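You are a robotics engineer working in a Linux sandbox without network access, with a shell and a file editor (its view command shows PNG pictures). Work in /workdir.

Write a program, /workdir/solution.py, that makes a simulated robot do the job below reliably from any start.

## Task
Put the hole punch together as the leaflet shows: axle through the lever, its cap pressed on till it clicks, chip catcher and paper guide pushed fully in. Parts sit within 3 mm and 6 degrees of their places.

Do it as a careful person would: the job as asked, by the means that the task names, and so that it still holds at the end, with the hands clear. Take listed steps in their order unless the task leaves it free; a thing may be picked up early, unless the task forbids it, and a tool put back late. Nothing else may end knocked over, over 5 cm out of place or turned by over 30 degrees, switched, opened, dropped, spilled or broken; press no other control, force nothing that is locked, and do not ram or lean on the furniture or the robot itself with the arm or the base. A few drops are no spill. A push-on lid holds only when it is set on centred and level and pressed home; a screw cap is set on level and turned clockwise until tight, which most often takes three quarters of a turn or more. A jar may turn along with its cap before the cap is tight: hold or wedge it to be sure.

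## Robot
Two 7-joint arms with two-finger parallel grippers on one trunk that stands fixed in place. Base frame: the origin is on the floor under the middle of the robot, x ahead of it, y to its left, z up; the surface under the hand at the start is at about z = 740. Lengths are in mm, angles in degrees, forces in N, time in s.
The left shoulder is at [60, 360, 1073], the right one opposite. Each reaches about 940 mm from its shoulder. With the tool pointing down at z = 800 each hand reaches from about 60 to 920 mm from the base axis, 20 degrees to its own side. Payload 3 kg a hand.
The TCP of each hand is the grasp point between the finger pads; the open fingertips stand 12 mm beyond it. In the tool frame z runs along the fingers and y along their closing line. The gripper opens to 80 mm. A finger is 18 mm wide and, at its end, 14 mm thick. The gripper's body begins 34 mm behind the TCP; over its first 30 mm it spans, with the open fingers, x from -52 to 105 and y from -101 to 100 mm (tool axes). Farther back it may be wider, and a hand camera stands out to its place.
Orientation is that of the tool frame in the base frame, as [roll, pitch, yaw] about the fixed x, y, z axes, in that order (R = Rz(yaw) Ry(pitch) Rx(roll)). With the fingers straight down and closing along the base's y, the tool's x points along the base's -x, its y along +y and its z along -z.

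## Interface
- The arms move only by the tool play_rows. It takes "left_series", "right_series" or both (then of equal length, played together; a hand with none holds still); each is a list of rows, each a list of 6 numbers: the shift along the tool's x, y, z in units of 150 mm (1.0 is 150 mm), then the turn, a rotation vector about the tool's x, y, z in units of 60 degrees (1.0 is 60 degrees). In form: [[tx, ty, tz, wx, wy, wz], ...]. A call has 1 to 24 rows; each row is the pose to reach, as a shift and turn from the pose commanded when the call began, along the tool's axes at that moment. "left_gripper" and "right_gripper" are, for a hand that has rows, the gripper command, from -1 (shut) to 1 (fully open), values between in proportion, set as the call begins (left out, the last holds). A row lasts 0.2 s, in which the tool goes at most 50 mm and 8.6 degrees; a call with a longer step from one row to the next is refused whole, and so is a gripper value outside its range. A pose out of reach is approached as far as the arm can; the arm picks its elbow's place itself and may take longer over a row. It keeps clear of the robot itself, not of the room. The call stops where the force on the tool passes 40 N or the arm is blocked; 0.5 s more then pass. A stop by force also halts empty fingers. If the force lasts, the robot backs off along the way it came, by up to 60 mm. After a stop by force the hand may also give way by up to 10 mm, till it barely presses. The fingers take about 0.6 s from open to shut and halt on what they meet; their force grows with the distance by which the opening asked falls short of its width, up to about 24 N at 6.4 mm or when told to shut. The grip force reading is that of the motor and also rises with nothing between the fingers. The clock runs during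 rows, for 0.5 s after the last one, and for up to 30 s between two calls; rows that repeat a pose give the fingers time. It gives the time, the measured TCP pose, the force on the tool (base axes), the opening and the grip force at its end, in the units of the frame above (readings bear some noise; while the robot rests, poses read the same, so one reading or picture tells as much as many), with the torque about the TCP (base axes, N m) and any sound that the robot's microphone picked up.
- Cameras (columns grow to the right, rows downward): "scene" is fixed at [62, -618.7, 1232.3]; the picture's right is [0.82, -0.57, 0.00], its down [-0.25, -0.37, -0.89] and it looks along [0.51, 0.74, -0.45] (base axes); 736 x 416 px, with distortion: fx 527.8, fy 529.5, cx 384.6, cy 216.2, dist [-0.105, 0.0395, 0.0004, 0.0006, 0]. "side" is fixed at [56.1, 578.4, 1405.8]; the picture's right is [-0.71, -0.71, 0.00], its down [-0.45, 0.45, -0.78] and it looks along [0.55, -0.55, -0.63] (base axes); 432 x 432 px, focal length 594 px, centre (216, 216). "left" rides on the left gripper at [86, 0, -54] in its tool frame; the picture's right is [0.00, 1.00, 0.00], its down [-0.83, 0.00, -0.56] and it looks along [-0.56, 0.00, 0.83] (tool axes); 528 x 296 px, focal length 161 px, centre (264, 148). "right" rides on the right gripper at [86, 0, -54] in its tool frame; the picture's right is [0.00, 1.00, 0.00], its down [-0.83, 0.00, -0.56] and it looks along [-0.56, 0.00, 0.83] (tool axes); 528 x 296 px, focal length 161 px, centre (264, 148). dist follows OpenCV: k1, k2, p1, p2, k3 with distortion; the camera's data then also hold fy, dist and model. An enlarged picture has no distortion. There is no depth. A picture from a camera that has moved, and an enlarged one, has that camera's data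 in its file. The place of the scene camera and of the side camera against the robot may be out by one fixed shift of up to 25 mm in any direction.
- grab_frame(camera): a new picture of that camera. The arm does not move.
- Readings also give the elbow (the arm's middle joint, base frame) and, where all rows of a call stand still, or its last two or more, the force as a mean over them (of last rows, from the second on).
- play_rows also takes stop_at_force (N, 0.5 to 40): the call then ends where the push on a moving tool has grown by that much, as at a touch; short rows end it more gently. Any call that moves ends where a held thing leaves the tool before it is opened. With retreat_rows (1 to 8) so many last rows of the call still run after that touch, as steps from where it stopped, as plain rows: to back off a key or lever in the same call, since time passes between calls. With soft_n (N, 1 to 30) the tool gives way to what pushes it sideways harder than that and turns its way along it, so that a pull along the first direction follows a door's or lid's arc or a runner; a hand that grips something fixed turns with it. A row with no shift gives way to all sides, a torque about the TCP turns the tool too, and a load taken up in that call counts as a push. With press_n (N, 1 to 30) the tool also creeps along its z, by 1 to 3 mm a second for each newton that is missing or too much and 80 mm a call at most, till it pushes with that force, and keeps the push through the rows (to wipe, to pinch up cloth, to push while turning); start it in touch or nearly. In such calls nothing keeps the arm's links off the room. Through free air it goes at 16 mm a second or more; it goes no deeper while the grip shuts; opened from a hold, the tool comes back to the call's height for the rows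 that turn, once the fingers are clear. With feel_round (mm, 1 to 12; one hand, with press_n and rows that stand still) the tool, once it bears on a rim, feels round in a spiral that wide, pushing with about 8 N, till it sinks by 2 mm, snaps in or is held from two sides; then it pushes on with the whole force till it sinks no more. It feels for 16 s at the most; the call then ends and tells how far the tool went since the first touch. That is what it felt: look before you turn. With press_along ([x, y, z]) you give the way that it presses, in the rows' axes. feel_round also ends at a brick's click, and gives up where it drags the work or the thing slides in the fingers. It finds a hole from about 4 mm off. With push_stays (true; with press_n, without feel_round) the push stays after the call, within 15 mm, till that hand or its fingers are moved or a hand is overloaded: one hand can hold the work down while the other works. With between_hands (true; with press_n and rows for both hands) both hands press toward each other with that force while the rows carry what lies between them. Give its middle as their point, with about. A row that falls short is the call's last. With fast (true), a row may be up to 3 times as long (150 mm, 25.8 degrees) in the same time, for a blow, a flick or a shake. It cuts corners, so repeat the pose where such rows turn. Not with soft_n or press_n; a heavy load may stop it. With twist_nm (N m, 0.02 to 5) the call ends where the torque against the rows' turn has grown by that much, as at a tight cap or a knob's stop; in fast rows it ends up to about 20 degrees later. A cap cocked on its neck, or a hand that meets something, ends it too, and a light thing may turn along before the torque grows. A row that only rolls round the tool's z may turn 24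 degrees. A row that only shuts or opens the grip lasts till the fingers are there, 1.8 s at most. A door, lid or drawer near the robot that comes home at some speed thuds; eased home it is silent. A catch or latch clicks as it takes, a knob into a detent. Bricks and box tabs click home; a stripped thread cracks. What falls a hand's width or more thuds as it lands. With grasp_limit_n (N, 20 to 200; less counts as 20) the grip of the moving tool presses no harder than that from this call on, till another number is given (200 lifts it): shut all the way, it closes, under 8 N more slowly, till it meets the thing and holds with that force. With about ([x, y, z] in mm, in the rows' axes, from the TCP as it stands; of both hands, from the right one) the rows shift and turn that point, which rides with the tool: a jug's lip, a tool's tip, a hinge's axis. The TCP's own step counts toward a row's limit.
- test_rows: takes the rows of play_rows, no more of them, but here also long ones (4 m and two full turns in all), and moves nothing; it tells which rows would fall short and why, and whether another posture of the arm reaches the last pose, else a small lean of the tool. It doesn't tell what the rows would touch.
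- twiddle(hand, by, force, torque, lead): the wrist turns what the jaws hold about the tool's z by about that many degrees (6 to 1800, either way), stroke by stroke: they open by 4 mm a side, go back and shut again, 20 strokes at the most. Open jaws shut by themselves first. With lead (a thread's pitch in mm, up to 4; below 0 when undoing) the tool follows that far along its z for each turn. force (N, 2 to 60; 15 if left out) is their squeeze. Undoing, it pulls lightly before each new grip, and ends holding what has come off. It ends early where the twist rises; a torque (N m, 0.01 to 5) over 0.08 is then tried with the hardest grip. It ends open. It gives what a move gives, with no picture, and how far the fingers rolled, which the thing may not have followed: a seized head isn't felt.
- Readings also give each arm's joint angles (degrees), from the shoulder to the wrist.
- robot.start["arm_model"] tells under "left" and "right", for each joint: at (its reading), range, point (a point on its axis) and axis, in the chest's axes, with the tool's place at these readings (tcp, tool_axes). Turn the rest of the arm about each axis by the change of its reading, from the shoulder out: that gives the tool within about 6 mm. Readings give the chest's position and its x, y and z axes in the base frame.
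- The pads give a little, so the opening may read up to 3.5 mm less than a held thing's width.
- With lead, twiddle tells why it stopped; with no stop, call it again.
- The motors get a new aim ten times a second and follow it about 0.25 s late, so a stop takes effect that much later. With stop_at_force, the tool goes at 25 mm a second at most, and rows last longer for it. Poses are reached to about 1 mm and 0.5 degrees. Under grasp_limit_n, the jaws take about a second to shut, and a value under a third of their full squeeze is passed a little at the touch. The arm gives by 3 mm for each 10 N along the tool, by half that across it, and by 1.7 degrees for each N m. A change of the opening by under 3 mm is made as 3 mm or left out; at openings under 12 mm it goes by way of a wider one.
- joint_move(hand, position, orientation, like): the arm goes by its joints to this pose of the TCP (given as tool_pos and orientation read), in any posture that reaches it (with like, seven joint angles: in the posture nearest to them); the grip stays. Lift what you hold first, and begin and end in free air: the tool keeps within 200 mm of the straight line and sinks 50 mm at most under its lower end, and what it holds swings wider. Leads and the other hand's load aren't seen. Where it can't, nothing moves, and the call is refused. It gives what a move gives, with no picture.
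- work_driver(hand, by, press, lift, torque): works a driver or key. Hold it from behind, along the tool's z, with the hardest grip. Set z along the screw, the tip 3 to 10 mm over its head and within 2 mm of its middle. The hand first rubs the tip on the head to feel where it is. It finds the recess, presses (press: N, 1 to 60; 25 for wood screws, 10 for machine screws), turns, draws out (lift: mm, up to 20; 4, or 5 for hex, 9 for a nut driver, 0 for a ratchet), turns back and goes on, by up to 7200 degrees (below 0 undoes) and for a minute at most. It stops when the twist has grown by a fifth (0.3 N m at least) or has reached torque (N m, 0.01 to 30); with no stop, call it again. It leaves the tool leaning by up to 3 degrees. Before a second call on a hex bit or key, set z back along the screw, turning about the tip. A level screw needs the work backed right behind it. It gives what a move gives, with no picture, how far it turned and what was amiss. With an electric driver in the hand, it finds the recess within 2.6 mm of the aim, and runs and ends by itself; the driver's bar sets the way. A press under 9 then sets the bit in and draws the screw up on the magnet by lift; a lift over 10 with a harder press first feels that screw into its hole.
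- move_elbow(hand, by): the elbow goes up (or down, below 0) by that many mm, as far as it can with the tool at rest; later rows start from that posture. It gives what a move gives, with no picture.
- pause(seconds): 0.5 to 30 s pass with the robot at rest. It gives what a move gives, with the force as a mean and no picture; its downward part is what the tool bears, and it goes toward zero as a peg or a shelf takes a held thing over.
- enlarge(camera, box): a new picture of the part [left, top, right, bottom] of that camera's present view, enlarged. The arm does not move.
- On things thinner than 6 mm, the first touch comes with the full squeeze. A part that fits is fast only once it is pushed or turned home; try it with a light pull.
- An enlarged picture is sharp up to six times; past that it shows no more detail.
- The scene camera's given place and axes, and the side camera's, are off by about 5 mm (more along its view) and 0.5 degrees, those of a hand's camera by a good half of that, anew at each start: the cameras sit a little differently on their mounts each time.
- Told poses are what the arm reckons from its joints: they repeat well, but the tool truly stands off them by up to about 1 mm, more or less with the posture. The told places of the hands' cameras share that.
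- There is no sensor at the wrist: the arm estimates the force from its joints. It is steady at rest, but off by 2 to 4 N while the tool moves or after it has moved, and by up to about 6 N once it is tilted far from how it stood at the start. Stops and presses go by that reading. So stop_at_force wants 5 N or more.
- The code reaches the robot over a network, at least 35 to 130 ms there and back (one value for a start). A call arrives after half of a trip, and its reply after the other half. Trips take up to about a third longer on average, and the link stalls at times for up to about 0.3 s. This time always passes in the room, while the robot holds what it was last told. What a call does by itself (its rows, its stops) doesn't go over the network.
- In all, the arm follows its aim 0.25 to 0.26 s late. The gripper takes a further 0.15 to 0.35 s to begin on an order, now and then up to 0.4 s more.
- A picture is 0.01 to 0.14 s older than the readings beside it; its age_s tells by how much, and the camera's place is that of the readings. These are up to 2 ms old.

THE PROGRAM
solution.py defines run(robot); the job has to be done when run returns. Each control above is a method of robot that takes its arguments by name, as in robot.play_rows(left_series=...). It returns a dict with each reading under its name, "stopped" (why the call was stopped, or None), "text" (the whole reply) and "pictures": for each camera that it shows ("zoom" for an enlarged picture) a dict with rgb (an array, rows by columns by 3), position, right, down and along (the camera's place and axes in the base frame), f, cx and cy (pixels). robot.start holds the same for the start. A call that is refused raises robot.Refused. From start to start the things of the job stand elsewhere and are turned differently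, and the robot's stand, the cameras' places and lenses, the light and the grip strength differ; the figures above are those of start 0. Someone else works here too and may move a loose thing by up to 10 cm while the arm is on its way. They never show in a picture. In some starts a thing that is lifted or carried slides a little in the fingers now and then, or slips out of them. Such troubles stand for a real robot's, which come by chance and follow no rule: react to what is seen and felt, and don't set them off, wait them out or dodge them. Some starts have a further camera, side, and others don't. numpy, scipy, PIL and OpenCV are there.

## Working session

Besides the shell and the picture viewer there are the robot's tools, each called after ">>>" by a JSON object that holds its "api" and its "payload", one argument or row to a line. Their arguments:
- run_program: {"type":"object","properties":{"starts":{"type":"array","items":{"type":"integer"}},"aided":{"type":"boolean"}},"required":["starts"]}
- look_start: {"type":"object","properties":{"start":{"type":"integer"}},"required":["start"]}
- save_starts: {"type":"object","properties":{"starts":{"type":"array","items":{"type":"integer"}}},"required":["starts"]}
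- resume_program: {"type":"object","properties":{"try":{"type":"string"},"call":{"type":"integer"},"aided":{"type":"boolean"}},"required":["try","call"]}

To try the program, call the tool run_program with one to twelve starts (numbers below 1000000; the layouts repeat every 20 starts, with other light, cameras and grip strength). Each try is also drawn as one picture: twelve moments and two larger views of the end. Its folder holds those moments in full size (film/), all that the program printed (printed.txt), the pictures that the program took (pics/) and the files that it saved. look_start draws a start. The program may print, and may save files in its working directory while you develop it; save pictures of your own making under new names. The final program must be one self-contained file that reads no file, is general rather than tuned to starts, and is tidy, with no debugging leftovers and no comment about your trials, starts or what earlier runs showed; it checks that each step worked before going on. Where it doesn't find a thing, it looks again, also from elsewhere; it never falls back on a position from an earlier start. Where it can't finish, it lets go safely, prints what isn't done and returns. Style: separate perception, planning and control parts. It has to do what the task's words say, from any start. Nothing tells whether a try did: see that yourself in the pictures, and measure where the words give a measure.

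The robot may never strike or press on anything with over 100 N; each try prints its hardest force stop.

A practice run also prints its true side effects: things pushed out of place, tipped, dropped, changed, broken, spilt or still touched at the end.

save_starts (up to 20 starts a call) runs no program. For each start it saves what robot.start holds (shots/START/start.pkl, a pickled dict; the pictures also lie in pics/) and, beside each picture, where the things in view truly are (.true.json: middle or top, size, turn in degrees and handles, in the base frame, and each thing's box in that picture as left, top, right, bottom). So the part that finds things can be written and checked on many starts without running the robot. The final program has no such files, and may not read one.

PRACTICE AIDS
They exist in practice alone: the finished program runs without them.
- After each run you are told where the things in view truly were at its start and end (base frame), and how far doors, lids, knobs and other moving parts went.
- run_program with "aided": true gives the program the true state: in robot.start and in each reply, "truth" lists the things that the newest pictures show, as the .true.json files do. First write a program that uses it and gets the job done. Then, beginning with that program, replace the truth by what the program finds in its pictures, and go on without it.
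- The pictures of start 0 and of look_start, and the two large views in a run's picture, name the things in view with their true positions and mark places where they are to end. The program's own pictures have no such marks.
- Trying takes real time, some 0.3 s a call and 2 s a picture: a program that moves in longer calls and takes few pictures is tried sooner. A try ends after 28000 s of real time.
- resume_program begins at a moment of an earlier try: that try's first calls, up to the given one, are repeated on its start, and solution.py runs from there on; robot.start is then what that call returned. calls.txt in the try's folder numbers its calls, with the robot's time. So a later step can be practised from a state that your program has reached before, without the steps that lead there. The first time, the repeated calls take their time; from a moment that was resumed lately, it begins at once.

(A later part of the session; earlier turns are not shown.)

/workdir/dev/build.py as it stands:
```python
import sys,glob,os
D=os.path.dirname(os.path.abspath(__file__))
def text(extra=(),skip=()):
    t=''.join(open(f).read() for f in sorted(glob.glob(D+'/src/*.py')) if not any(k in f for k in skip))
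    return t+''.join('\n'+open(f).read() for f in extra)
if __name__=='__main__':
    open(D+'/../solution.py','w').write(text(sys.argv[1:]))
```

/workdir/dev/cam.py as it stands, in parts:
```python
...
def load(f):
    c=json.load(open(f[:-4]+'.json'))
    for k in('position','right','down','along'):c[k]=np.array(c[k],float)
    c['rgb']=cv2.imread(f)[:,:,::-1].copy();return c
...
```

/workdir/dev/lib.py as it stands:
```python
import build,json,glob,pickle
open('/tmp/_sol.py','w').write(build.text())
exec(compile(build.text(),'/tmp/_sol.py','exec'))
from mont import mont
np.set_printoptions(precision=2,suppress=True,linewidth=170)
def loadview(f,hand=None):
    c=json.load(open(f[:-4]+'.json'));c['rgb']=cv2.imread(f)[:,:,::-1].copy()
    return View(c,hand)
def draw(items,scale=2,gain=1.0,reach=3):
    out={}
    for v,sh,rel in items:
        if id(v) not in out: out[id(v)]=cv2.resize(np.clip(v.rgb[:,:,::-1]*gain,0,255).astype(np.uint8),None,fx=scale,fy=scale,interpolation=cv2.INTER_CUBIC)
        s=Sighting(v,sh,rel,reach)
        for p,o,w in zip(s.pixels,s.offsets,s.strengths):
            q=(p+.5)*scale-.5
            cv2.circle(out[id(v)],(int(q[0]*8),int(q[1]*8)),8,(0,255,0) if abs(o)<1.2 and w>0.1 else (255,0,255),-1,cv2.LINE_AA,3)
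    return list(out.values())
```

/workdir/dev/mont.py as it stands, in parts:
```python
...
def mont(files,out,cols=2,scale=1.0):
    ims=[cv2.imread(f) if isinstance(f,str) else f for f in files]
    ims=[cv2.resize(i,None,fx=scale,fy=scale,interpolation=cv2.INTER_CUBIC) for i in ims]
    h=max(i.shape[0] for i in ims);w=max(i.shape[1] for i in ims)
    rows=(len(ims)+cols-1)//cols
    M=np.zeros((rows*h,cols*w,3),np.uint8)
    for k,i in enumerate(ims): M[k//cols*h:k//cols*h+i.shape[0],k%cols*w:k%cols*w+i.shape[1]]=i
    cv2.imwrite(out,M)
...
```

```bash
cd /workdir/dev; cat t5.py mont.py dimfit.py base0.py cam.py; cat ../dump.py; cd ..; python3 dump.py | head -120
```

```text
from dimfit import *
PD=dict(a=8.7,a2=8.7,g0=0,g1=9.3,g1b=8.5,g2=14,g2b=12.5,z0=-7,z1=11)
def pad(d):
    g=type('o',(),d);s=RShape(1.0)
    s.loft([(-g.a,g.g0,g.z0),(g.a,g.g0,g.z0),(g.a,g.g1,g.z0),(-g.a,g.g1,g.z0)],[(-g.a,g.g0,g.z1),(g.a,g.g0,g.z1),(g.a,g.g1b,g.z1),(-g.a,g.g1b,g.z1)])
    s.loft([(-g.a,g.g1,g.z0),(g.a,g.g1,g.z0),(g.a,g.g2,g.z0),(-g.a,g.g2,g.z0)],[(-g.a,g.g1b,g.z1),(g.a,g.g1b,g.z1),(g.a,g.g2b,g.z1),(-g.a,g.g2b,g.z1)],edges=False)
    s.line((g.a,g.g2,g.z0),(g.a,g.g2b,g.z1));s.line((g.a,g.g1b,g.z1),(g.a,g.g2b,g.z1))
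    return s.finish()
S=[]
for f in sorted(glob.glob('../runs/009*/log.pkl')):
    L=pickle.load(open(f,'rb'))
    for h in('left','right'): S.append([(View(p),w) for p,w,t in L[h,'fing']])
def items(s,x):
    c=inverse(MOUNT@nudge(x))
    return [(v,c@turn(Z,k)@pose((0,w/2,0))) for v,w in s for k in(0,180)]
D=PD;X0=[np.zeros(6) for s in S]
for it in range(4):
    sh=pad(D)
    for i,s in enumerate(S):
        X0[i],C=fit_edges(lambda x:[(v,sh,r) for v,r in items(s,x)],[2,2,2,.25,.25,.25],[24,20,14,10,7,4,3] if it==0 else [6,4,3],X0[i])
    D,_,its=dimfit(pad,D,[k for k in D if k!='a2'],lambda x:[q for s,y in zip(S,X0) for q in items(s,y+x)],[1e-3]*6,[6,4,3])
X0=np.array(X0);print(X0[:8]);print(X0.mean(0),X0.std(0),np.sqrt(np.diag(C)))
mont(draw(its[:12]+its[36:42],1.1,1.6),'/tmp/m.png',3)
import sys,cv2,numpy as np
def mont(files,out,cols=2,scale=1.0):
    ims=[cv2.imread(f) if isinstance(f,str) else f for f in files]
    ims=[cv2.resize(i,None,fx=scale,fy=scale,interpolation=cv2.INTER_CUBIC) for i in ims]
    h=max(i.shape[0] for i in ims);w=max(i.shape[1] for i in ims)
    rows=(len(ims)+cols-1)//cols
    M=np.zeros((rows*h,cols*w,3),np.uint8)
    for k,i in enumerate(ims): M[k//cols*h:k//cols*h+i.shape[0],k%cols*w:k%cols*w+i.shape[1]]=i
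    cv2.imwrite(out,M)
if __name__=='__main__':
    mont(sys.argv[4:],sys.argv[1],int(sys.argv[2]),float(sys.argv[3]))
from lib import *
class RShape(Shape):
    rec=None;replay=None
    def count(s,length,spacing=None):
        if RShape.replay is not None: return next(RShape.replay)
        n=Shape.count(s,length,spacing)
        if RShape.rec is not None: RShape.rec.append(n)
        return n
    def finish(s):
        s.planes=np.array(s.solids).reshape(-1,s.FACETS+2,4)
        sam=[np.zeros((0,7))]+s.samples
        if s.creases:
            c=np.vstack(s.creases)
            if RShape.replay is not None: keep=next(RShape.replay)
            else:
                u=unit(np.cross(c[:,3:6],(.31,.17,.93)));v=np.cross(c[:,3:6],u)
                ins=sum(s.distance(c[:,:3]+.4*(np.cos(t)*u+np.sin(t)*v))<1e-3 for t in np.arange(24)*np.pi/12)
                keep=(ins!=12)&(ins<24)
                if RShape.rec is not None:RShape.rec.append(keep)
            sam.append(c[keep])
        sam=np.vstack(sam);s.points,s.tangents,s.radii=sam[:,:3],sam[:,3:6],sam[:,6];return s
def dimfit(builder,D,free,place,spreads,reaches,start=None,sig=2.0):
    """place(x)->list of (view, relative)"""
    RShape.rec=[];RShape.replay=None;builder(D);rec=RShape.rec;RShape.rec=None
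    n=len(spreads);cache={}
    def shape(y):
        k=y.tobytes()
        if k not in cache:
            d=dict(D);d.update({a:D[a]+b for a,b in zip(free,y)})
            RShape.replay=iter(rec);cache[k]=builder(d);RShape.replay=None
        return cache[k]
    def arr(x):
        sh=shape(x[n:]);return [(v,sh,rel) for v,rel in place(x[:n])]
    st=None if start is None else np.r_[start,np.zeros(len(free))]
    x,C=fit_edges(arr,list(spreads)+[sig]*len(free),reaches,st)
    out=dict(D);out.update({a:D[a]+b for a,b in zip(free,x[n:])})
    print(' '.join(f'{a}={out[a]:.2f}({np.sqrt(C[n+i,n+i]):.2f})' for i,a in enumerate(free)))
    return out,x[:n],arr(x)
import numpy as np, cv2, pickle
from scipy.spatial.transform import Rotation as Ro
def RPY(o): return Ro.from_euler('xyz',o,degrees=True).as_matrix()
def rot(axis,deg):
    a=np.array(axis,float); return Ro.from_rotvec(a/np.linalg.norm(a)*np.radians(deg)).as_matrix()
DOWN=np.array([[-1.,0,0],[0,1,0],[0,0,-1]])
def down(yaw=0,tilt=0):
    # tilt>0: fingers point away from the camera side
    return rot([0,0,1],yaw)@rot([0,1,0],-tilt)@DOWN
class Arm:
    def __init__(s,robot,hand):
        s.r=robot;s.h=hand;s.last=robot.start;s.sync(robot.start)
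    def sync(s,r):
        s.last=r;s.p=np.array(r[s.h+'_tool_pos'],float);s.R=RPY(r[s.h+'_orientation'])
    def go(s,p=None,R=None,step=40,astep=8,grip=None,hold=0,**kw):
        p=s.p if p is None else np.array(p,float);R=s.R if R is None else R
        while True:
            d=s.R.T@(p-s.p);w=Ro.from_matrix(s.R.T@R).as_rotvec(degrees=True)
            n=max(1,int(np.ceil(max(np.linalg.norm(d)/step,np.linalg.norm(w)/astep))))
            m=min(n,24)
            rows=[list(d*i/n/150)+list(w*i/n/60) for i in range(1,m+1)]
            if m==n: rows+= [rows[-1]]*min(hold,24-m)
            a={s.h+'_series':[[float(x) for x in q] for q in rows]}
            if grip is not None:a[s.h+'_gripper']=grip/40-1
            r=s.r.play_rows(**a,**kw);s.last=r
            if r['stopped']: s.sync(r);print('STOP',r['stopped']);return r
            s.p=s.p+s.R@d*m/n;s.R=s.R@Ro.from_rotvec(w*m/n,degrees=True).as_matrix()
            if m==n:return r
    def jm(s,p,R,**kw):
        r=s.r.joint_move(hand=s.h,position=[float(x) for x in p],orientation=[float(x) for x in Ro.from_matrix(R).as_euler('xyz',degrees=True)],**kw)
        s.sync(r);return r
def proj(c,P):
    d=np.atleast_2d(P)-c['position'];z=d@c['along']
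    return np.stack([c['cx']+c['f']*(d@c['right'])/z,c['cy']+c['f']*(d@c['down'])/z],1)
def camof(arm):
    R=arm.R
    return dict(position=arm.p+R@[86,0,-54],right=R@[0,1.,0],down=R@[-0.8273,0,-0.5618],along=R@[-0.5618,0,0.8273],f=161.,cx=264.,cy=148.)
def zoom(arm,P,z=6):
    u,v=proj(camof(arm),np.array(P,float))[0]
    w,h=264/z,148/z
    u=np.clip(u,w,528-w);v=np.clip(v,h,296-h)
    return arm.r.enlarge(camera=arm.h,box=[int(round(x)) for x in(u-w,v-h,u+w,v+h)])['pictures']['zoom']
def view(P,dist,az,el):
    """TCP pose whose camera looks at P from `dist`, heading az, looking down by el"""
    R=down(az,55.8-el)
    al=R@[-0.5618,0,0.8273]
    return np.array(P,float)-al*dist-R@[86,0,-54],R
import json,cv2,numpy as np,glob
def load(f):
    c=json.load(open(f[:-4]+'.json'))
    for k in('position','right','down','along'):c[k]=np.array(c[k],float)
    c['rgb']=cv2.imread(f)[:,:,::-1].copy();return c
def proj(c,P):
    d=np.atleast_2d(P)-c['position'];z=d@c['along']
    return np.stack([c['cx']+c['f']*(d@c['right'])/z,c['cy']+c['f']*(d@c['down'])/z],1)
def ray(c,u,v):
    d=c['along']+c['right']*(u-c['cx'])/c['f']+c['down']*(v-c['cy'])/c['f'];return d/np.linalg.norm(d)
def hit(c,u,v,ax,val):
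    d=ray(c,u,v);return c['position']+d*(val-c['position'][ax])/d[ax]
import json,glob,pickle,numpy as np
for s in range(20):
    d=pickle.load(open(f'shots/{s}/start.pkl','rb'))
    print('==',s,{c:(np.round(p['position']).astype(int).tolist(),p['f']) for c,p in d['pictures'].items() if c in('scene','side')}, d['chest position'])
    seen={}
    for f in glob.glob(f'shots/{s}/pics/*.true.json'):
        j=json.load(open(f))
        for t in j['things']:
            seen[(t['name'],tuple(t.get('centre',t.get('top',()))))]=t
    o=[]
    for k in sorted(seen):
        t=seen[k]
        if 'size' not in t: o.append(str({a:b for a,b in t.items() if a!='box'})); continue
        o.append(f"{t['name'].split()[-1]} {[int(x) for x in t['centre']]} {int(t['yaw'])}/{t['tilt']}".replace(', ',','))
    print('; '.join(o))
== 0 {'scene': ([62, -619, 1232], 527.8), 'side': ([56, 578, 1406], 593.5)} [0.2, 0.1, 1073.1]
cap [579,-219,761] 146/96; catcher [424,-195,758] -166/4; leaflet [889,4,873] -87/0; axle [704,-141,766] -180/90; guide [475,296,763] 10/7; frame [630,35,795] -90/0; board [600,35,754] -90/0; lever [660,237,771] -180/0; pin [536,-151,754] 166/82; pin [652,136,754] 15/82; spring [458,116,750] 160/0; spring [654,-55,758] 86/0; {'name': 'teal t-shirt', 'centre': [562.0, 477.0, 784.0], 'corners': [[486.0, 540.0, 801.0], [491.0, 387.0, 743.0], [710.0, 413.0, 747.0], [663.0, 562.0, 742.0]], 'top_z': 884.0, 'own_corners': [[570.0, 383.0, 743.0], [544.0, 487.0, 742.0], [691.0, 397.0, 752.0], [503.0, 408.0, 741.0]], 'lies_open': 0.12, 'neck': [594.0, 587.0, 744.0]}
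== 1 {'scene': ([212, 749, 1155], 481.0), 'side': ([814, 635, 1455], 505.8)} [-0.0, -0.1, 1073.1]
cap [629,-219,761] 146/96; catcher [612,-163,761] -7/0; axle [754,-141,766] -180/90; guide [540,327,762] -152/11; frame [680,35,795] -90/0; board [650,35,754] -90/0; lever [710,237,771] -180/0; pin [701,-182,754] 180/82; pin [737,137,754] -91/82; spring [539,73,758] 50/0; spring [583,86,758] 28/0; {'name': 'teal t-shirt', 'centre': [612.0, 477.0, 784.0], 'corners': [[537.0, 541.0, 801.0], [541.0, 387.0, 743.0], [760.0, 413.0, 747.0], [713.0, 562.0, 742.0]], 'top_z': 884.0, 'own_corners': [[620.0, 383.0, 743.0], [594.0, 487.0, 742.0], [741.0, 397.0, 752.0], [553.0, 408.0, 741.0]], 'lies_open': 0.12, 'neck': [644.0, 587.0, 744.0]}
== 2 {'scene': ([153, 765, 1066], 522.8), 'side': ([799, 660, 1379], 555.3)} [-0.1, -0.1, 1073.0]
cap [579,-219,761] 146/96; catcher [464,-140,760] -100/16; leaflet [887,-3,873] -95/0; axle [704,-142,766] -180/90; guide [504,306,762] -28/0; frame [630,35,795] -90/0; board [600,35,754] -90/0; lever [660,236,771] -180/0; pin [435,-23,746] -50/82; pin [463,33,750] -117/96; spring [590,133,758] 90/0; spring [670,130,758] -89/0; {'name': 'teal t-shirt', 'centre': [562.0, 477.0, 784.0], 'corners': [[487.0, 540.0, 801.0], [491.0, 387.0, 743.0], [710.0, 412.0, 747.0], [663.0, 561.0, 742.0]], 'top_z': 884.0, 'own_corners': [[570.0, 383.0, 743.0], [544.0, 487.0, 742.0], [691.0, 396.0, 752.0], [503.0, 408.0, 741.0]], 'lies_open': 0.12, 'neck': [594.0, 587.0, 744.0]}
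== 3 {'scene': ([104, -666, 1271], 527.8), 'side': ([313, 560, 1477], 480.1)} [-0.0, 0.0, 1073.0]
cap [679,-269,761] 146/96; catcher [719,-376,753] -25/0; axle [804,-191,766] -180/90; guide [553,252,754] -112/0; frame [730,-15,795] -90/0; board [700,-15,754] -90/0; lever [733,195,760] -38/11; pin [538,-251,746] 46/82; pin [561,152,750] -80/95; spring [556,14,747] -90/90; spring [594,74,758] 41/0; {'name': 'teal t-shirt', 'centre': [662.0, 427.0, 784.0], 'corners': [[586.0, 490.0, 801.0], [591.0, 337.0, 743.0], [810.0, 363.0, 747.0], [763.0, 512.0, 742.0]], 'top_z': 884.0, 'own_corners': [[670.0, 333.0, 743.0], [644.0, 437.0, 742.0], [791.0, 347.0, 752.0], [603.0, 358.0, 741.0]], 'lies_open': 0.12, 'neck': [694.0, 537.0, 744.0]}
== 4 {'scene': ([61, -686, 1104], 527.8), 'side': ([909, -453, 1558], 500.4)} [-0.0, -0.0, 1072.9]
cap [629,-269,761] 146/96; catcher [503,-265,757] 87/18; leaflet [940,60,873] -89/0; axle [754,-191,766] -180/90; guide [504,187,761] -4/5; frame [680,-15,795] -90/0; board [650,-15,754] -90/0; lever [710,187,771] -180/0; pin [623,-315,750] 3/95; pin [713,-98,754] -105/82; spring [529,-30,758] -38/0; spring [690,87,758] -172/0; {'name': 'teal t-shirt', 'centre': [612.0, 427.0, 784.0], 'corners': [[536.0, 490.0, 801.0], [541.0, 337.0, 743.0], [760.0, 363.0, 747.0], [713.0, 512.0, 742.0]], 'top_z': 884.0, 'own_corners': [[620.0, 333.0, 743.0], [594.0, 437.0, 742.0], [741.0, 347.0, 752.0], [553.0, 358.0, 741.0]], 'lies_open': 0.12, 'neck': [644.0, 537.0, 744.0]}
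== 5 {'scene': ([143, 627, 1237], 527.8), 'side': ([54, -506, 1363], 509.6)} [-0.2, 0.1, 1072.8]
cap [579,-219,761] 146/96; catcher [596,-328,753] 52/0; leaflet [897,76,873] -92/0; axle [704,-141,766] -180/90; guide [527,230,762] -105/0; frame [630,35,795] -90/0; board [600,35,754] -90/0; lever [660,262,760] -54/12; pin [580,-91,754] -70/82; pin [663,-138,754] -107/82; spring [653,-210,758] -22/0; spring [741,120,750] 125/0; {'name': 'teal t-shirt', 'centre': [562.0, 477.0, 784.0], 'corners': [[486.0, 540.0, 801.0], [491.0, 387.0, 743.0], [710.0, 413.0, 747.0], [663.0, 562.0, 742.0]], 'top_z': 884.0, 'own_corners': [[570.0, 383.0, 743.0], [544.0, 487.0, 742.0], [691.0, 397.0, 752.0], [503.0, 408.0, 741.0]], 'lies_open': 0.12, 'neck': [594.0, 587.0, 744.0]}
== 6 {'scene': ([503, -671, 1165], 492.5), 'side': ([807, 791, 1356], 500.1)} [0.1, 0.0, 1073.1]
cap [629,-119,761] 146/96; catcher [465,92,753] -86/0; axle [754,-41,766] -180/90; guide [522,388,762] -151/0; frame [680,135,795] -90/0; board [650,135,754] -90/0; lever [710,337,771] -180/0; pin [515,218,751] 161/69; pin [545,-154,752] 129/74; spring [509,153,750] -175/0; spring [797,128,747] 92/90; {'name': 'teal t-shirt', 'centre': [612.0, 577.0, 784.0], 'corners': [[536.0, 640.0, 801.0], [541.0, 487.0, 743.0], [760.0, 513.0, 747.0], [713.0, 662.0, 742.0]], 'top_z': 884.0, 'own_corners': [[620.0, 483.0, 743.0], [594.0, 587.0, 742.0], [741.0, 497.0, 752.0], [553.0, 508.0, 741.0]], 'lies_open': 0.12, 'neck': [644.0, 687.0, 744.0]}
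== 7 {'scene': ([548, -765, 1179], 527.8), 'side': ([941, 600, 1470], 497.1)} [0.0, -0.0, 1072.9]
cap [629,-219,761] 146/96; catcher [444,-18,753] -34/0; axle [754,-142,766] -180/90; guide [560,232,762] -90/0; frame [680,35,795] -90/0; board [650,35,754] -90/0; lever [691,252,771] -51/0; pin [551,76,754] 73/82; pin [612,-149,754] 34/82; spring [503,94,747] 92/90; spring [505,168,747] -90/90; {'name': 'teal t-shirt', 'centre': [612.0, 477.0, 784.0], 'corners': [[537.0, 540.0, 801.0], [541.0, 387.0, 743.0], [760.0, 412.0, 747.0], [713.0, 561.0, 742.0]], 'top_z': 884.0, 'own_corners': [[620.0, 383.0, 743.0], [594.0, 487.0, 742.0], [741.0, 396.0, 752.0], [553.0, 408.0, 741.0]], 'lies_open': 0.12, 'neck': [644.0, 587.0, 744.0]}
== 8 {'scene': ([40, 843, 1216], 527.8), 'side': ([884, -418, 1477], 515.7)} [-0.0, -0.0, 1073.0]
cap [579,-169,761] 146/96; catcher [374,-21,753] -156/0; leaflet [882,15,873] -86/0; axle [704,-91,766] -180/90; guide [520,398,754] 173/0; frame [630,85,795] -90/0; board [600,85,754] -90/0; lever [660,287,771] -180/0; pin [449,-99,746] -54/82; pin [468,170,751] 75/70; spring [451,234,747] 92/90; spring [660,187,758] -174/0; {'name': 'teal t-shirt', 'centre': [562.0, 527.0, 784.0], 'corners': [[486.0, 590.0, 801.0], [491.0, 437.0, 743.0], [710.0, 463.0, 747.0], [663.0, 612.0, 742.0]], 'top_z': 884.0, 'own_corners': [[570.0, 433.0, 743.0], [544.0, 537.0, 742.0], [691.0, 447.0, 752.0], [503.0, 458.0, 741.0]], 'lies_open': 0.12, 'neck': [594.0, 637.0, 744.0]}
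== 9 {'scene': ([93, 790, 1277], 527.8), 'side': ([41, -578, 1387], 593.5)} [0.0, 0.1, 1073.2]
cap [579,-219,761] 146/96; catcher [352,-35,753] 113/0; leaflet [904,-31,873] -87/0; axle [704,-141,766] -180/90; guide [463,282,762] 165/0; frame [630,35,795] -90/0; board [600,35,754] -90/0; lever [647,253,760] -41/11; pin [606,-105,754] 73/82; pin [653,-106,754] 30/82; spring [458,112,750] 8/0; spring [645,134,758] 3/0; {'name': 'teal t-shirt', 'centre': [562.0, 477.0, 784.0], 'corners': [[486.0, 540.0, 801.0], [491.0, 387.0, 743.0], [710.0, 413.0, 747.0], [663.0, 562.0, 742.0]], 'top_z': 884.0, 'own_corners': [[570.0, 383.0, 743.0], [544.0, 487.0, 742.0], [691.0, 397.0, 752.0], [503.0, 408.0, 741.0]], 'lies_open': 0.12, 'neck': [594.0, 587.0, 744.0]}
== 10 {'scene': ([289, 746, 1231], 520.6), 'side': ([1002, 340, 1557], 492.6)} [0.1, -0.0, 1073.1]
cap [679,-269,761] 146/96; catcher [447,-43,753] -89/0; leaflet [970,-29,873] -89/0; axle [804,-192,766] -180/90; guide [607,228,762] 144/0; frame [730,-15,795] -90/0; board [700,-15,754] -90/0; lever [760,186,771] -180/0; pin [684,-144,754] 57/82; pin [771,-297,754] -100/82; spring [646,142,758] -81/0; spring [721,71,758] 11/0; {'name': 'teal t-shirt', 'centre': [662.0, 427.0, 784.0], 'corners': [[587.0, 490.0, 801.0], [591.0, 337.0, 743.0], [810.0, 362.0, 747.0], [763.0, 511.0, 742.0]], 'top_z': 884.0, 'own_corners': [[670.0, 333.0, 743.0], [644.0, 437.0, 742.0], [791.0, 346.0, 752.0], [603.0, 358.0, 741.0]], 'lies_open': 0.12, 'neck': [694.0, 537.0, 744.0]}
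== 11 {'scene': ([232, 729, 1052], 527.8), 'side': ([787, 437, 1545], 488.0)} [0.0, -0.1, 1072.9]
cap [579,-269,761] 146/96; catcher [639,-257,761] 84/0; axle [704,-191,766] -180/90; guide [511,182,762] -169/0; frame [630,-15,795] -90/0; board [600,-15,754] -90/0; lever [680,188,760] -9/11; pin [458,120,746] -5/82; pin [571,-115,754] 78/82; spring [500,24,758] 141/0; spring [510,-23,758] 44/0; {'name': 'teal t-shirt', 'centre': [562.0, 427.0, 784.0], 'corners': [[486.0, 490.0, 801.0], [491.0, 337.0, 743.0], [710.0, 363.0, 747.0], [663.0, 512.0, 742.0]], 'top_z': 884.0, 'own_corners': [[570.0, 333.0, 743.0], [544.0, 437.0, 742.0], [691.0, 347.0, 752.0], [503.0, 358.0, 741.0]], 'lies_open': 0.12, 'neck': [594.0, 537.0, 744.0]}
== 12 {'scene': ([396, 737, 1194], 527.8), 'side': ([55, -675, 1442], 532.3)} [0.1, 0.1, 1072.9]
cap [579,-319,761] 146/96; catcher [380,-196,753] -89/0; leaflet [894,19,873] -91/0; axle [704,-241,766] -180/90; guide [446,124,759] -58/4; frame [630,-65,795] -90/0; board [600,-65,754] -90/0; lever [632,104,771] 68/0; pin [454,-101,751] 88/69; pin [460,-359,746] 24/82; spring [454,-61,747] 86/90; spring [472,-13,758] 89/0; {'name': 'teal t-shirt', 'centre': [562.0, 377.0, 784.0], 'corners': [[487.0, 440.0, 801.0], [491.0, 287.0, 743.0], [710.0, 313.0, 747.0], [663.0, 462.0, 742.0]], 'top_z': 884.0, 'own_corners': [[570.0, 283.0, 743.0], [544.0, 387.0, 742.0], [691.0, 297.0, 752.0], [503.0, 308.0, 741.0]], 'lies_open': 0.12, 'neck': [594.0, 487.0, 744.0]}
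== 13 {'scene': ([223, 770, 1130], 527.8), 'side': ([849, -388, 1611], 490.6)} [0.0, 0.1, 1073.0]
cap [679,-219,761] 146/96; catcher [536,-206,758] -161/5; axle [804,-141,766] -180/90; guide [560,255,760] -108/13; frame [730,35,795] -90/0; board [700,35,754] -90/0; lever [774,226,761] -28/10; pin [569,109,751] -93/97; pin [644,-149,754] -57/82; spring [551,56,747] -92/90; spring [600,94,758] -118/0; {'name': 'teal t-shirt', 'centre': [662.0, 477.0, 784.0], 'corners': [[586.0, 540.0, 801.0], [591.0, 387.0, 743.0], [810.0, 413.0, 747.0], [763.0, 562.0, 742.0]], 'top_z': 884.0, 'own_corners': [[670.0, 383.0, 743.0], [644.0, 487.0, 742.0], [791.0, 397.0, 752.0], [603.0, 408.0, 741.0]], 'lies_open': 0.12, 'neck': [694.0, 587.0, 744.0]}
== 14 {'scene': ([44, 734, 1072], 527.8), 'side': ([662, -413, 1614], 448.1)} [-0.1, 0.0, 1072.9]
cap [579,-119,761] 146/96; catcher [564,-225,753] 81/0; axle [704,-41,766] -180/90; guide [486,413,762] -172/0; frame [630,135,795] -90/0; board [600,135,754] -90/0; lever [660,337,771] -180/0; pin [500,115,772] -90/0; pin [585,-87,754] -80/82; spring [515,206,758] 39/0; spring [547,285,758] -74/0; {'name': 'teal t-shirt', 'centre': [562.0, 577.0, 784.0], 'corners': [[486.0, 640.0, 801.0], [491.0, 487.0, 743.0], [710.0, 513.0, 747.0], [663.0, 662.0, 742.0]], 'top_z': 884.0, 'own_corners': [[570.0, 483.0, 743.0], [544.0, 587.0, 742.0], [691.0, 497.0, 752.0], [503.0, 508.0, 741.0]], 'lies_open': 0.12, 'neck': [594.0, 687.0, 744.0]}
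== 15 {'scene': ([374, 873, 1184], 489.3), 'side': ([209, -557, 1327], 481.5)} [-0.1, -0.0, 1073.0]
cap [579,-119,761] 146/96; catcher [430,3,758] -31/5; axle [704,-42,766] -180/90; guide [453,337,760] 58/6; frame [630,135,795] -90/0; board [600,135,754] -90/0; lever [643,380,760] 92/12; pin [617,-209,746] 175/82; pin [648,219,756] -158/88; spring [541,245,758] 83/0; spring [608,272,758] -78/0; {'name': 'teal t-shirt', 'centre': [562.0, 577.0, 784.0], 'corners': [[487.0, 640.0, 801.0], [491.0, 487.0, 743.0], [710.0, 512.0, 747.0], [663.0, 661.0, 742.0]], 'top_z': 884.0, 'own_corners': [[570.0, 483.0, 743.0], [544.0, 587.0, 742.0], [691.0, 496.0, 752.0], [503.0, 508.0, 741.0]], 'lies_open': 0.12, 'neck': [594.0, 687.0, 744.0]}
== 16 {'scene': ([356, 803, 1186], 519.7), 'side': ([114, -556, 1360], 530.4)} [-0.0, -0.0, 1073.1]
cap [629,-219,761] 146/96; catcher [533,-277,758] 146/21; axle [754,-141,766] -180/90; guide [533,299,762] 103/0; frame [680,35,795] -90/0; board [650,35,754] -90/0; lever [718,218,771] -21/0; pin [567,159,754] 93/82; pin [661,-149,754] 128/82; spring [577,119,758] 161/0; spring [615,165,758] -81/0; {'name': 'teal t-shirt', 'centre': [612.0, 477.0, 784.0], 'corners': [[536.0, 540.0, 801.0], [541.0, 387.0, 743.0], [760.0, 413.0, 747.0], [713.0, 562.0, 742.0]], 'top_z': 884.0, 'own_corners': [[620.0, 383.0, 743.0], [594.0, 487.0, 742.0], [741.0, 397.0, 752.0], [553.0, 408.0, 741.0]], 'lies_open': 0.12, 'neck': [644.0, 587.0, 744.0]}
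== 17 {'scene': ([313, -717, 1091], 515.6), 'side': ([823, 559, 1468], 505.4)} [-0.1, -0.1, 1072.9]
cap [579,-219,761] 146/96; catcher [540,-88,761] -165/0; axle [704,-141,766] -180/90; guide [470,235,762] -43/8; frame [630,35,795] -90/0; board [600,35,754] -90/0; lever [665,208,771] 29/0; pin [480,104,754] 40/81; pin [515,-207,754] 53/82; spring [500,63,758] -90/0; spring [527,93,758] 101/0; {'name': 'teal t-shirt', 'centre': [562.0, 477.0, 784.0], 'corners': [[486.0, 540.0, 801.0], [491.0, 387.0, 743.0], [710.0, 413.0, 747.0], [663.0, 562.0, 742.0]], 'top_z': 884.0, 'own_corners': [[570.0, 383.0, 743.0], [544.0, 487.0, 742.0], [691.0, 397.0, 752.0], [503.0, 408.0, 741.0]], 'lies_open': 0.12, 'neck': [594.0, 587.0, 744.0]}
== 18 {'scene': ([842, 725, 1053], 527.8), 'side': ([340, 628, 1435], 408.9)} [0.2, 0.1, 1073.0]
cap [629,-269,761] 146/96; catcher [419,-68,753] -71/0; axle [754,-191,766] -180/90; guide [504,271,762] -171/0; frame [680,-15,795] -90/0; board [650,-15,754] -90/0; lever [685,235,760] -93/12; pin [496,-185,746] -61/82; pin [694,76,754] 171/82; spring [601,115,758] -173/0; spring [776,-3,758] 75/0; {'name': 'teal t-shirt', 'centre': [612.0, 427.0, 784.0], 'corners': [[536.0, 490.0, 801.0], [541.0, 337.0, 743.0], [760.0, 363.0, 747.0], [713.0, 512.0, 742.0]], 'top_z': 884.0, 'own_corners': [[620.0, 333.0, 743.0], [594.0, 437.0, 742.0], [741.0, 347.0, 752.0], [553.0, 358.0, 741.0]], 'lies_open': 0.12, 'neck': [644.0, 537.0, 744.0]}
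== 19 {'scene': ([290, 759, 1137], 527.8), 'side': ([1007, -340, 1581], 404.0)} [0.1, -0.1, 1073.1]
cap [679,-219,761] 146/96; catcher [536,-272,753] 148/0; axle [804,-141,766] -180/90; guide [592,251,762] 162/0; frame [730,35,795] -90/0; board [700,35,754] -90/0; lever [760,237,771] -180/0; pin [718,-114,754] 111/82; pin [759,-223,754] 20/82; spring [559,72,750] 170/0; spring [668,183,758] 9/0; {'name': 'teal t-shirt', 'centre': [662.0, 477.0, 784.0], 'corners': [[586.0, 540.0, 801.0], [591.0, 387.0, 743.0], [810.0, 413.0, 747.0], [763.0, 562.0, 742.0]], 'top_z': 884.0, 'own_corners': [[670.0, 383.0, 743.0], [644.0, 487.0, 742.0], [791.0, 397.0, 752.0], [603.0, 408.0, 741.0]], 'lies_open': 0.12, 'neck': [694.0, 587.0, 744.0]}
```

View /workdir/start0/pics/000_scene.png

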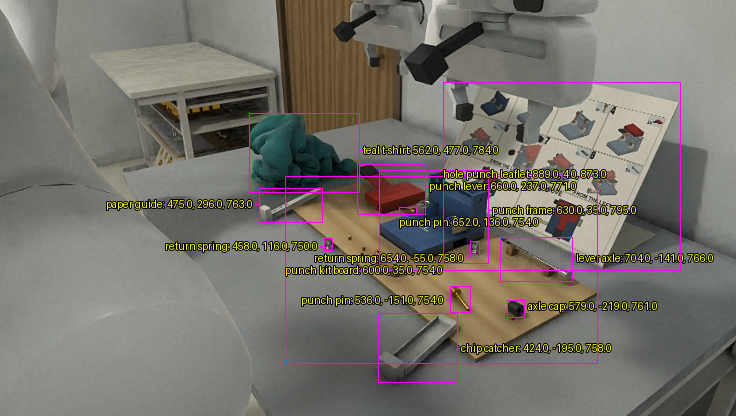

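```bash
cd /workdir; ls runs/006_start0/pics/*.png | wc -l; ls runs/00[3-8]_start0/pics/*.png | awk -F/ '{print $2}' | uniq -c; cd dev; python3 - <<'E'
import glob
from mont import mont
f=sorted(glob.glob('../runs/006_start0/pics/*zoom*.png'))
print(len(f))
mont(f[:30],'/tmp/m.png',5,0.7)
E
cat ../runs/009_start22/calls.txt | head -40
```

```text
25
      5 003_start0
     14 004_start0
     13 005_start0
     25 006_start0
     15 007_start0
     24 008_start0
21
1 1.8 s play_rows
2 3.5 s play_rows
3 3.6 s grab_frame
4 3.6 s enlarge
5 3.6 s enlarge
6 3.7 s enlarge
7 3.7 s enlarge
8 3.8 s enlarge
9 3.8 s enlarge
10 5.6 s play_rows
11 5.6 s enlarge
12 7.8 s play_rows
13 7.8 s enlarge
14 10.0 s play_rows
15 10.0 s enlarge
16 10.1 s grab_frame
17 10.1 s enlarge
18 10.2 s enlarge
19 10.2 s enlarge
20 10.2 s enlarge
21 10.3 s enlarge
22 10.3 s enlarge
23 12.1 s play_rows
24 12.1 s enlarge
25 14.3 s play_rows
26 14.3 s enlarge
27 16.5 s play_rows
28 16.5 s enlarge
```

View /tmp/m.png

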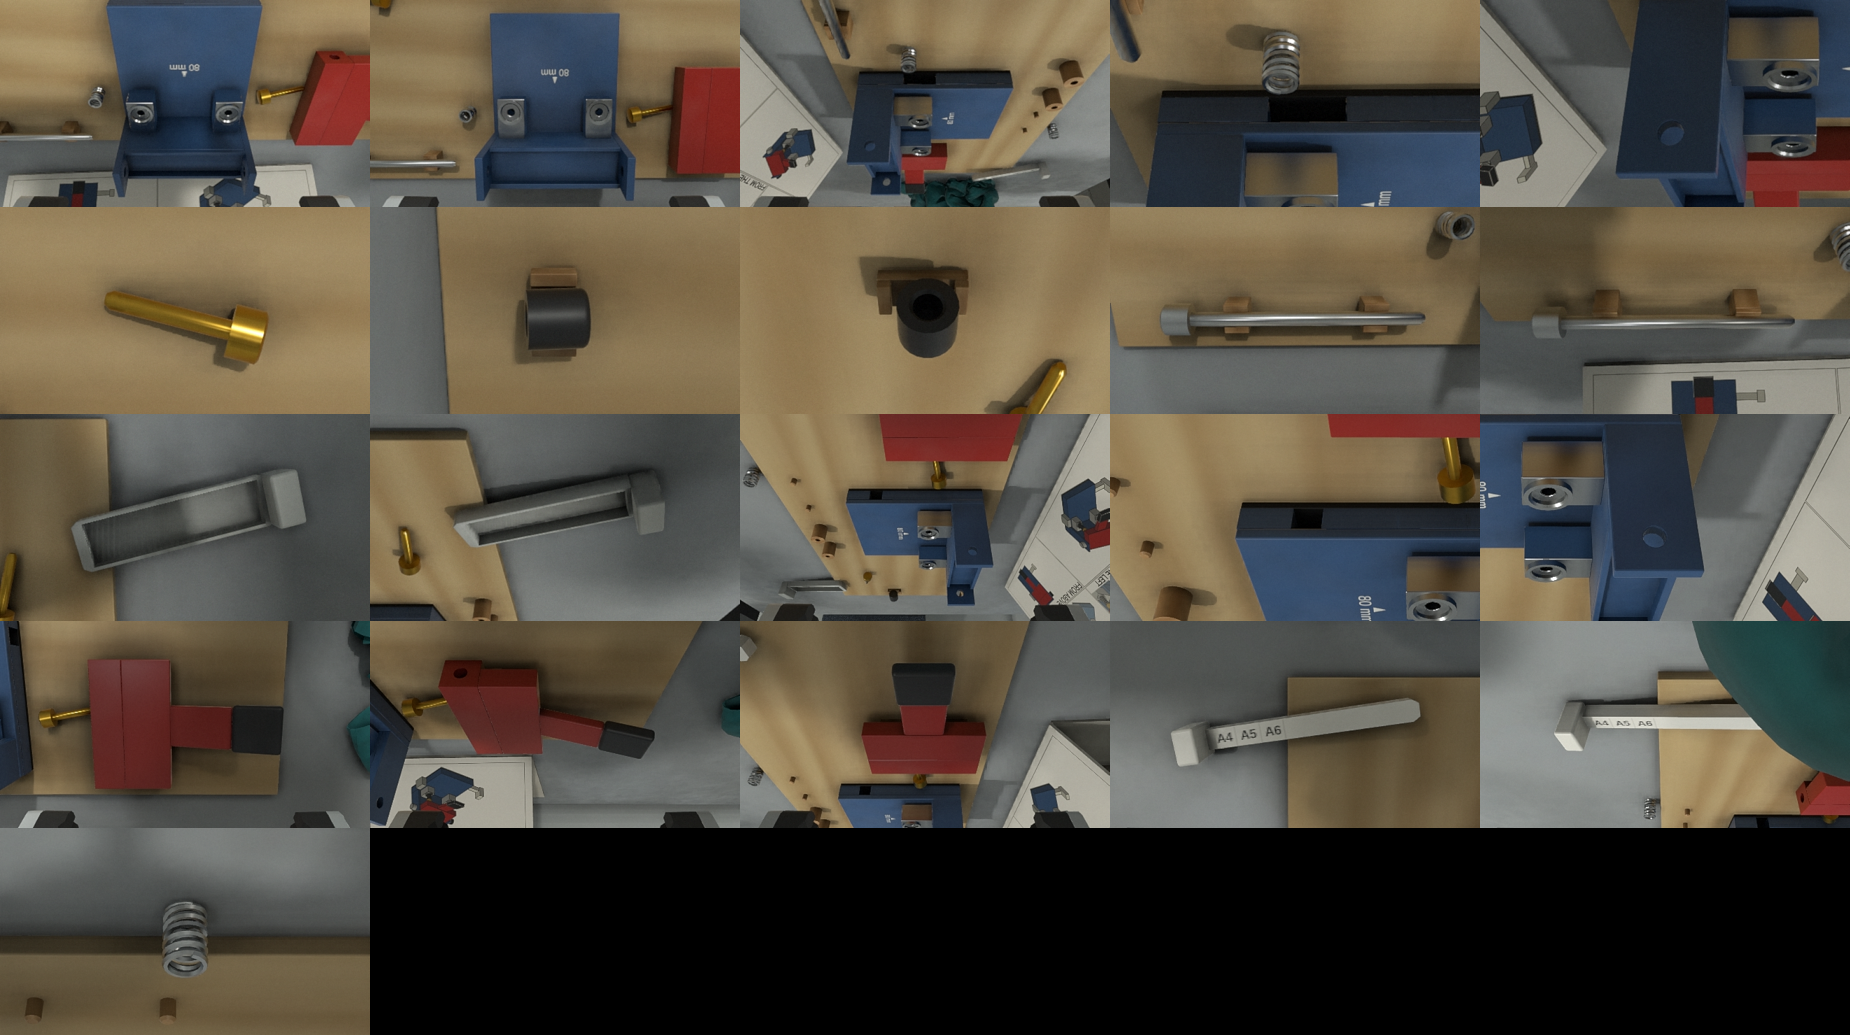

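```bash
cd /workdir/dev; python3 - <<'E'
from lib import *
ims=[]
for f in sorted(glob.glob('../runs/009*/log.pkl'))[:4]:
    L=pickle.load(open(f,'rb'))
    for h in('left',):
        for p,w,t in L[h,'fing']:
            ims.append(np.clip(p['rgb'][:,:,::-1].astype(float)**0.6*255**0.4,0,255).astype(np.uint8))
            print(w,p['f'],p['cx'],p['cy'])
mont(ims,'/tmp/m.png',3,1.2)
E
```

```text
79.9 384.2 264.0 -23.9
44.0 529.4 264.0 -88.8
14.1 700.6 264.0 -165.4
80.0 384.2 264.0 -23.9
44.0 529.4 264.0 -88.8
14.0 700.6 264.0 -165.4
80.1 384.2 264.0 -23.9
44.0 529.4 264.0 -88.8
14.0 700.6 264.0 -165.4
80.0 384.2 264.0 -23.9
44.0 529.4 264.0 -88.8
14.0 700.6 264.0 -165.4
```

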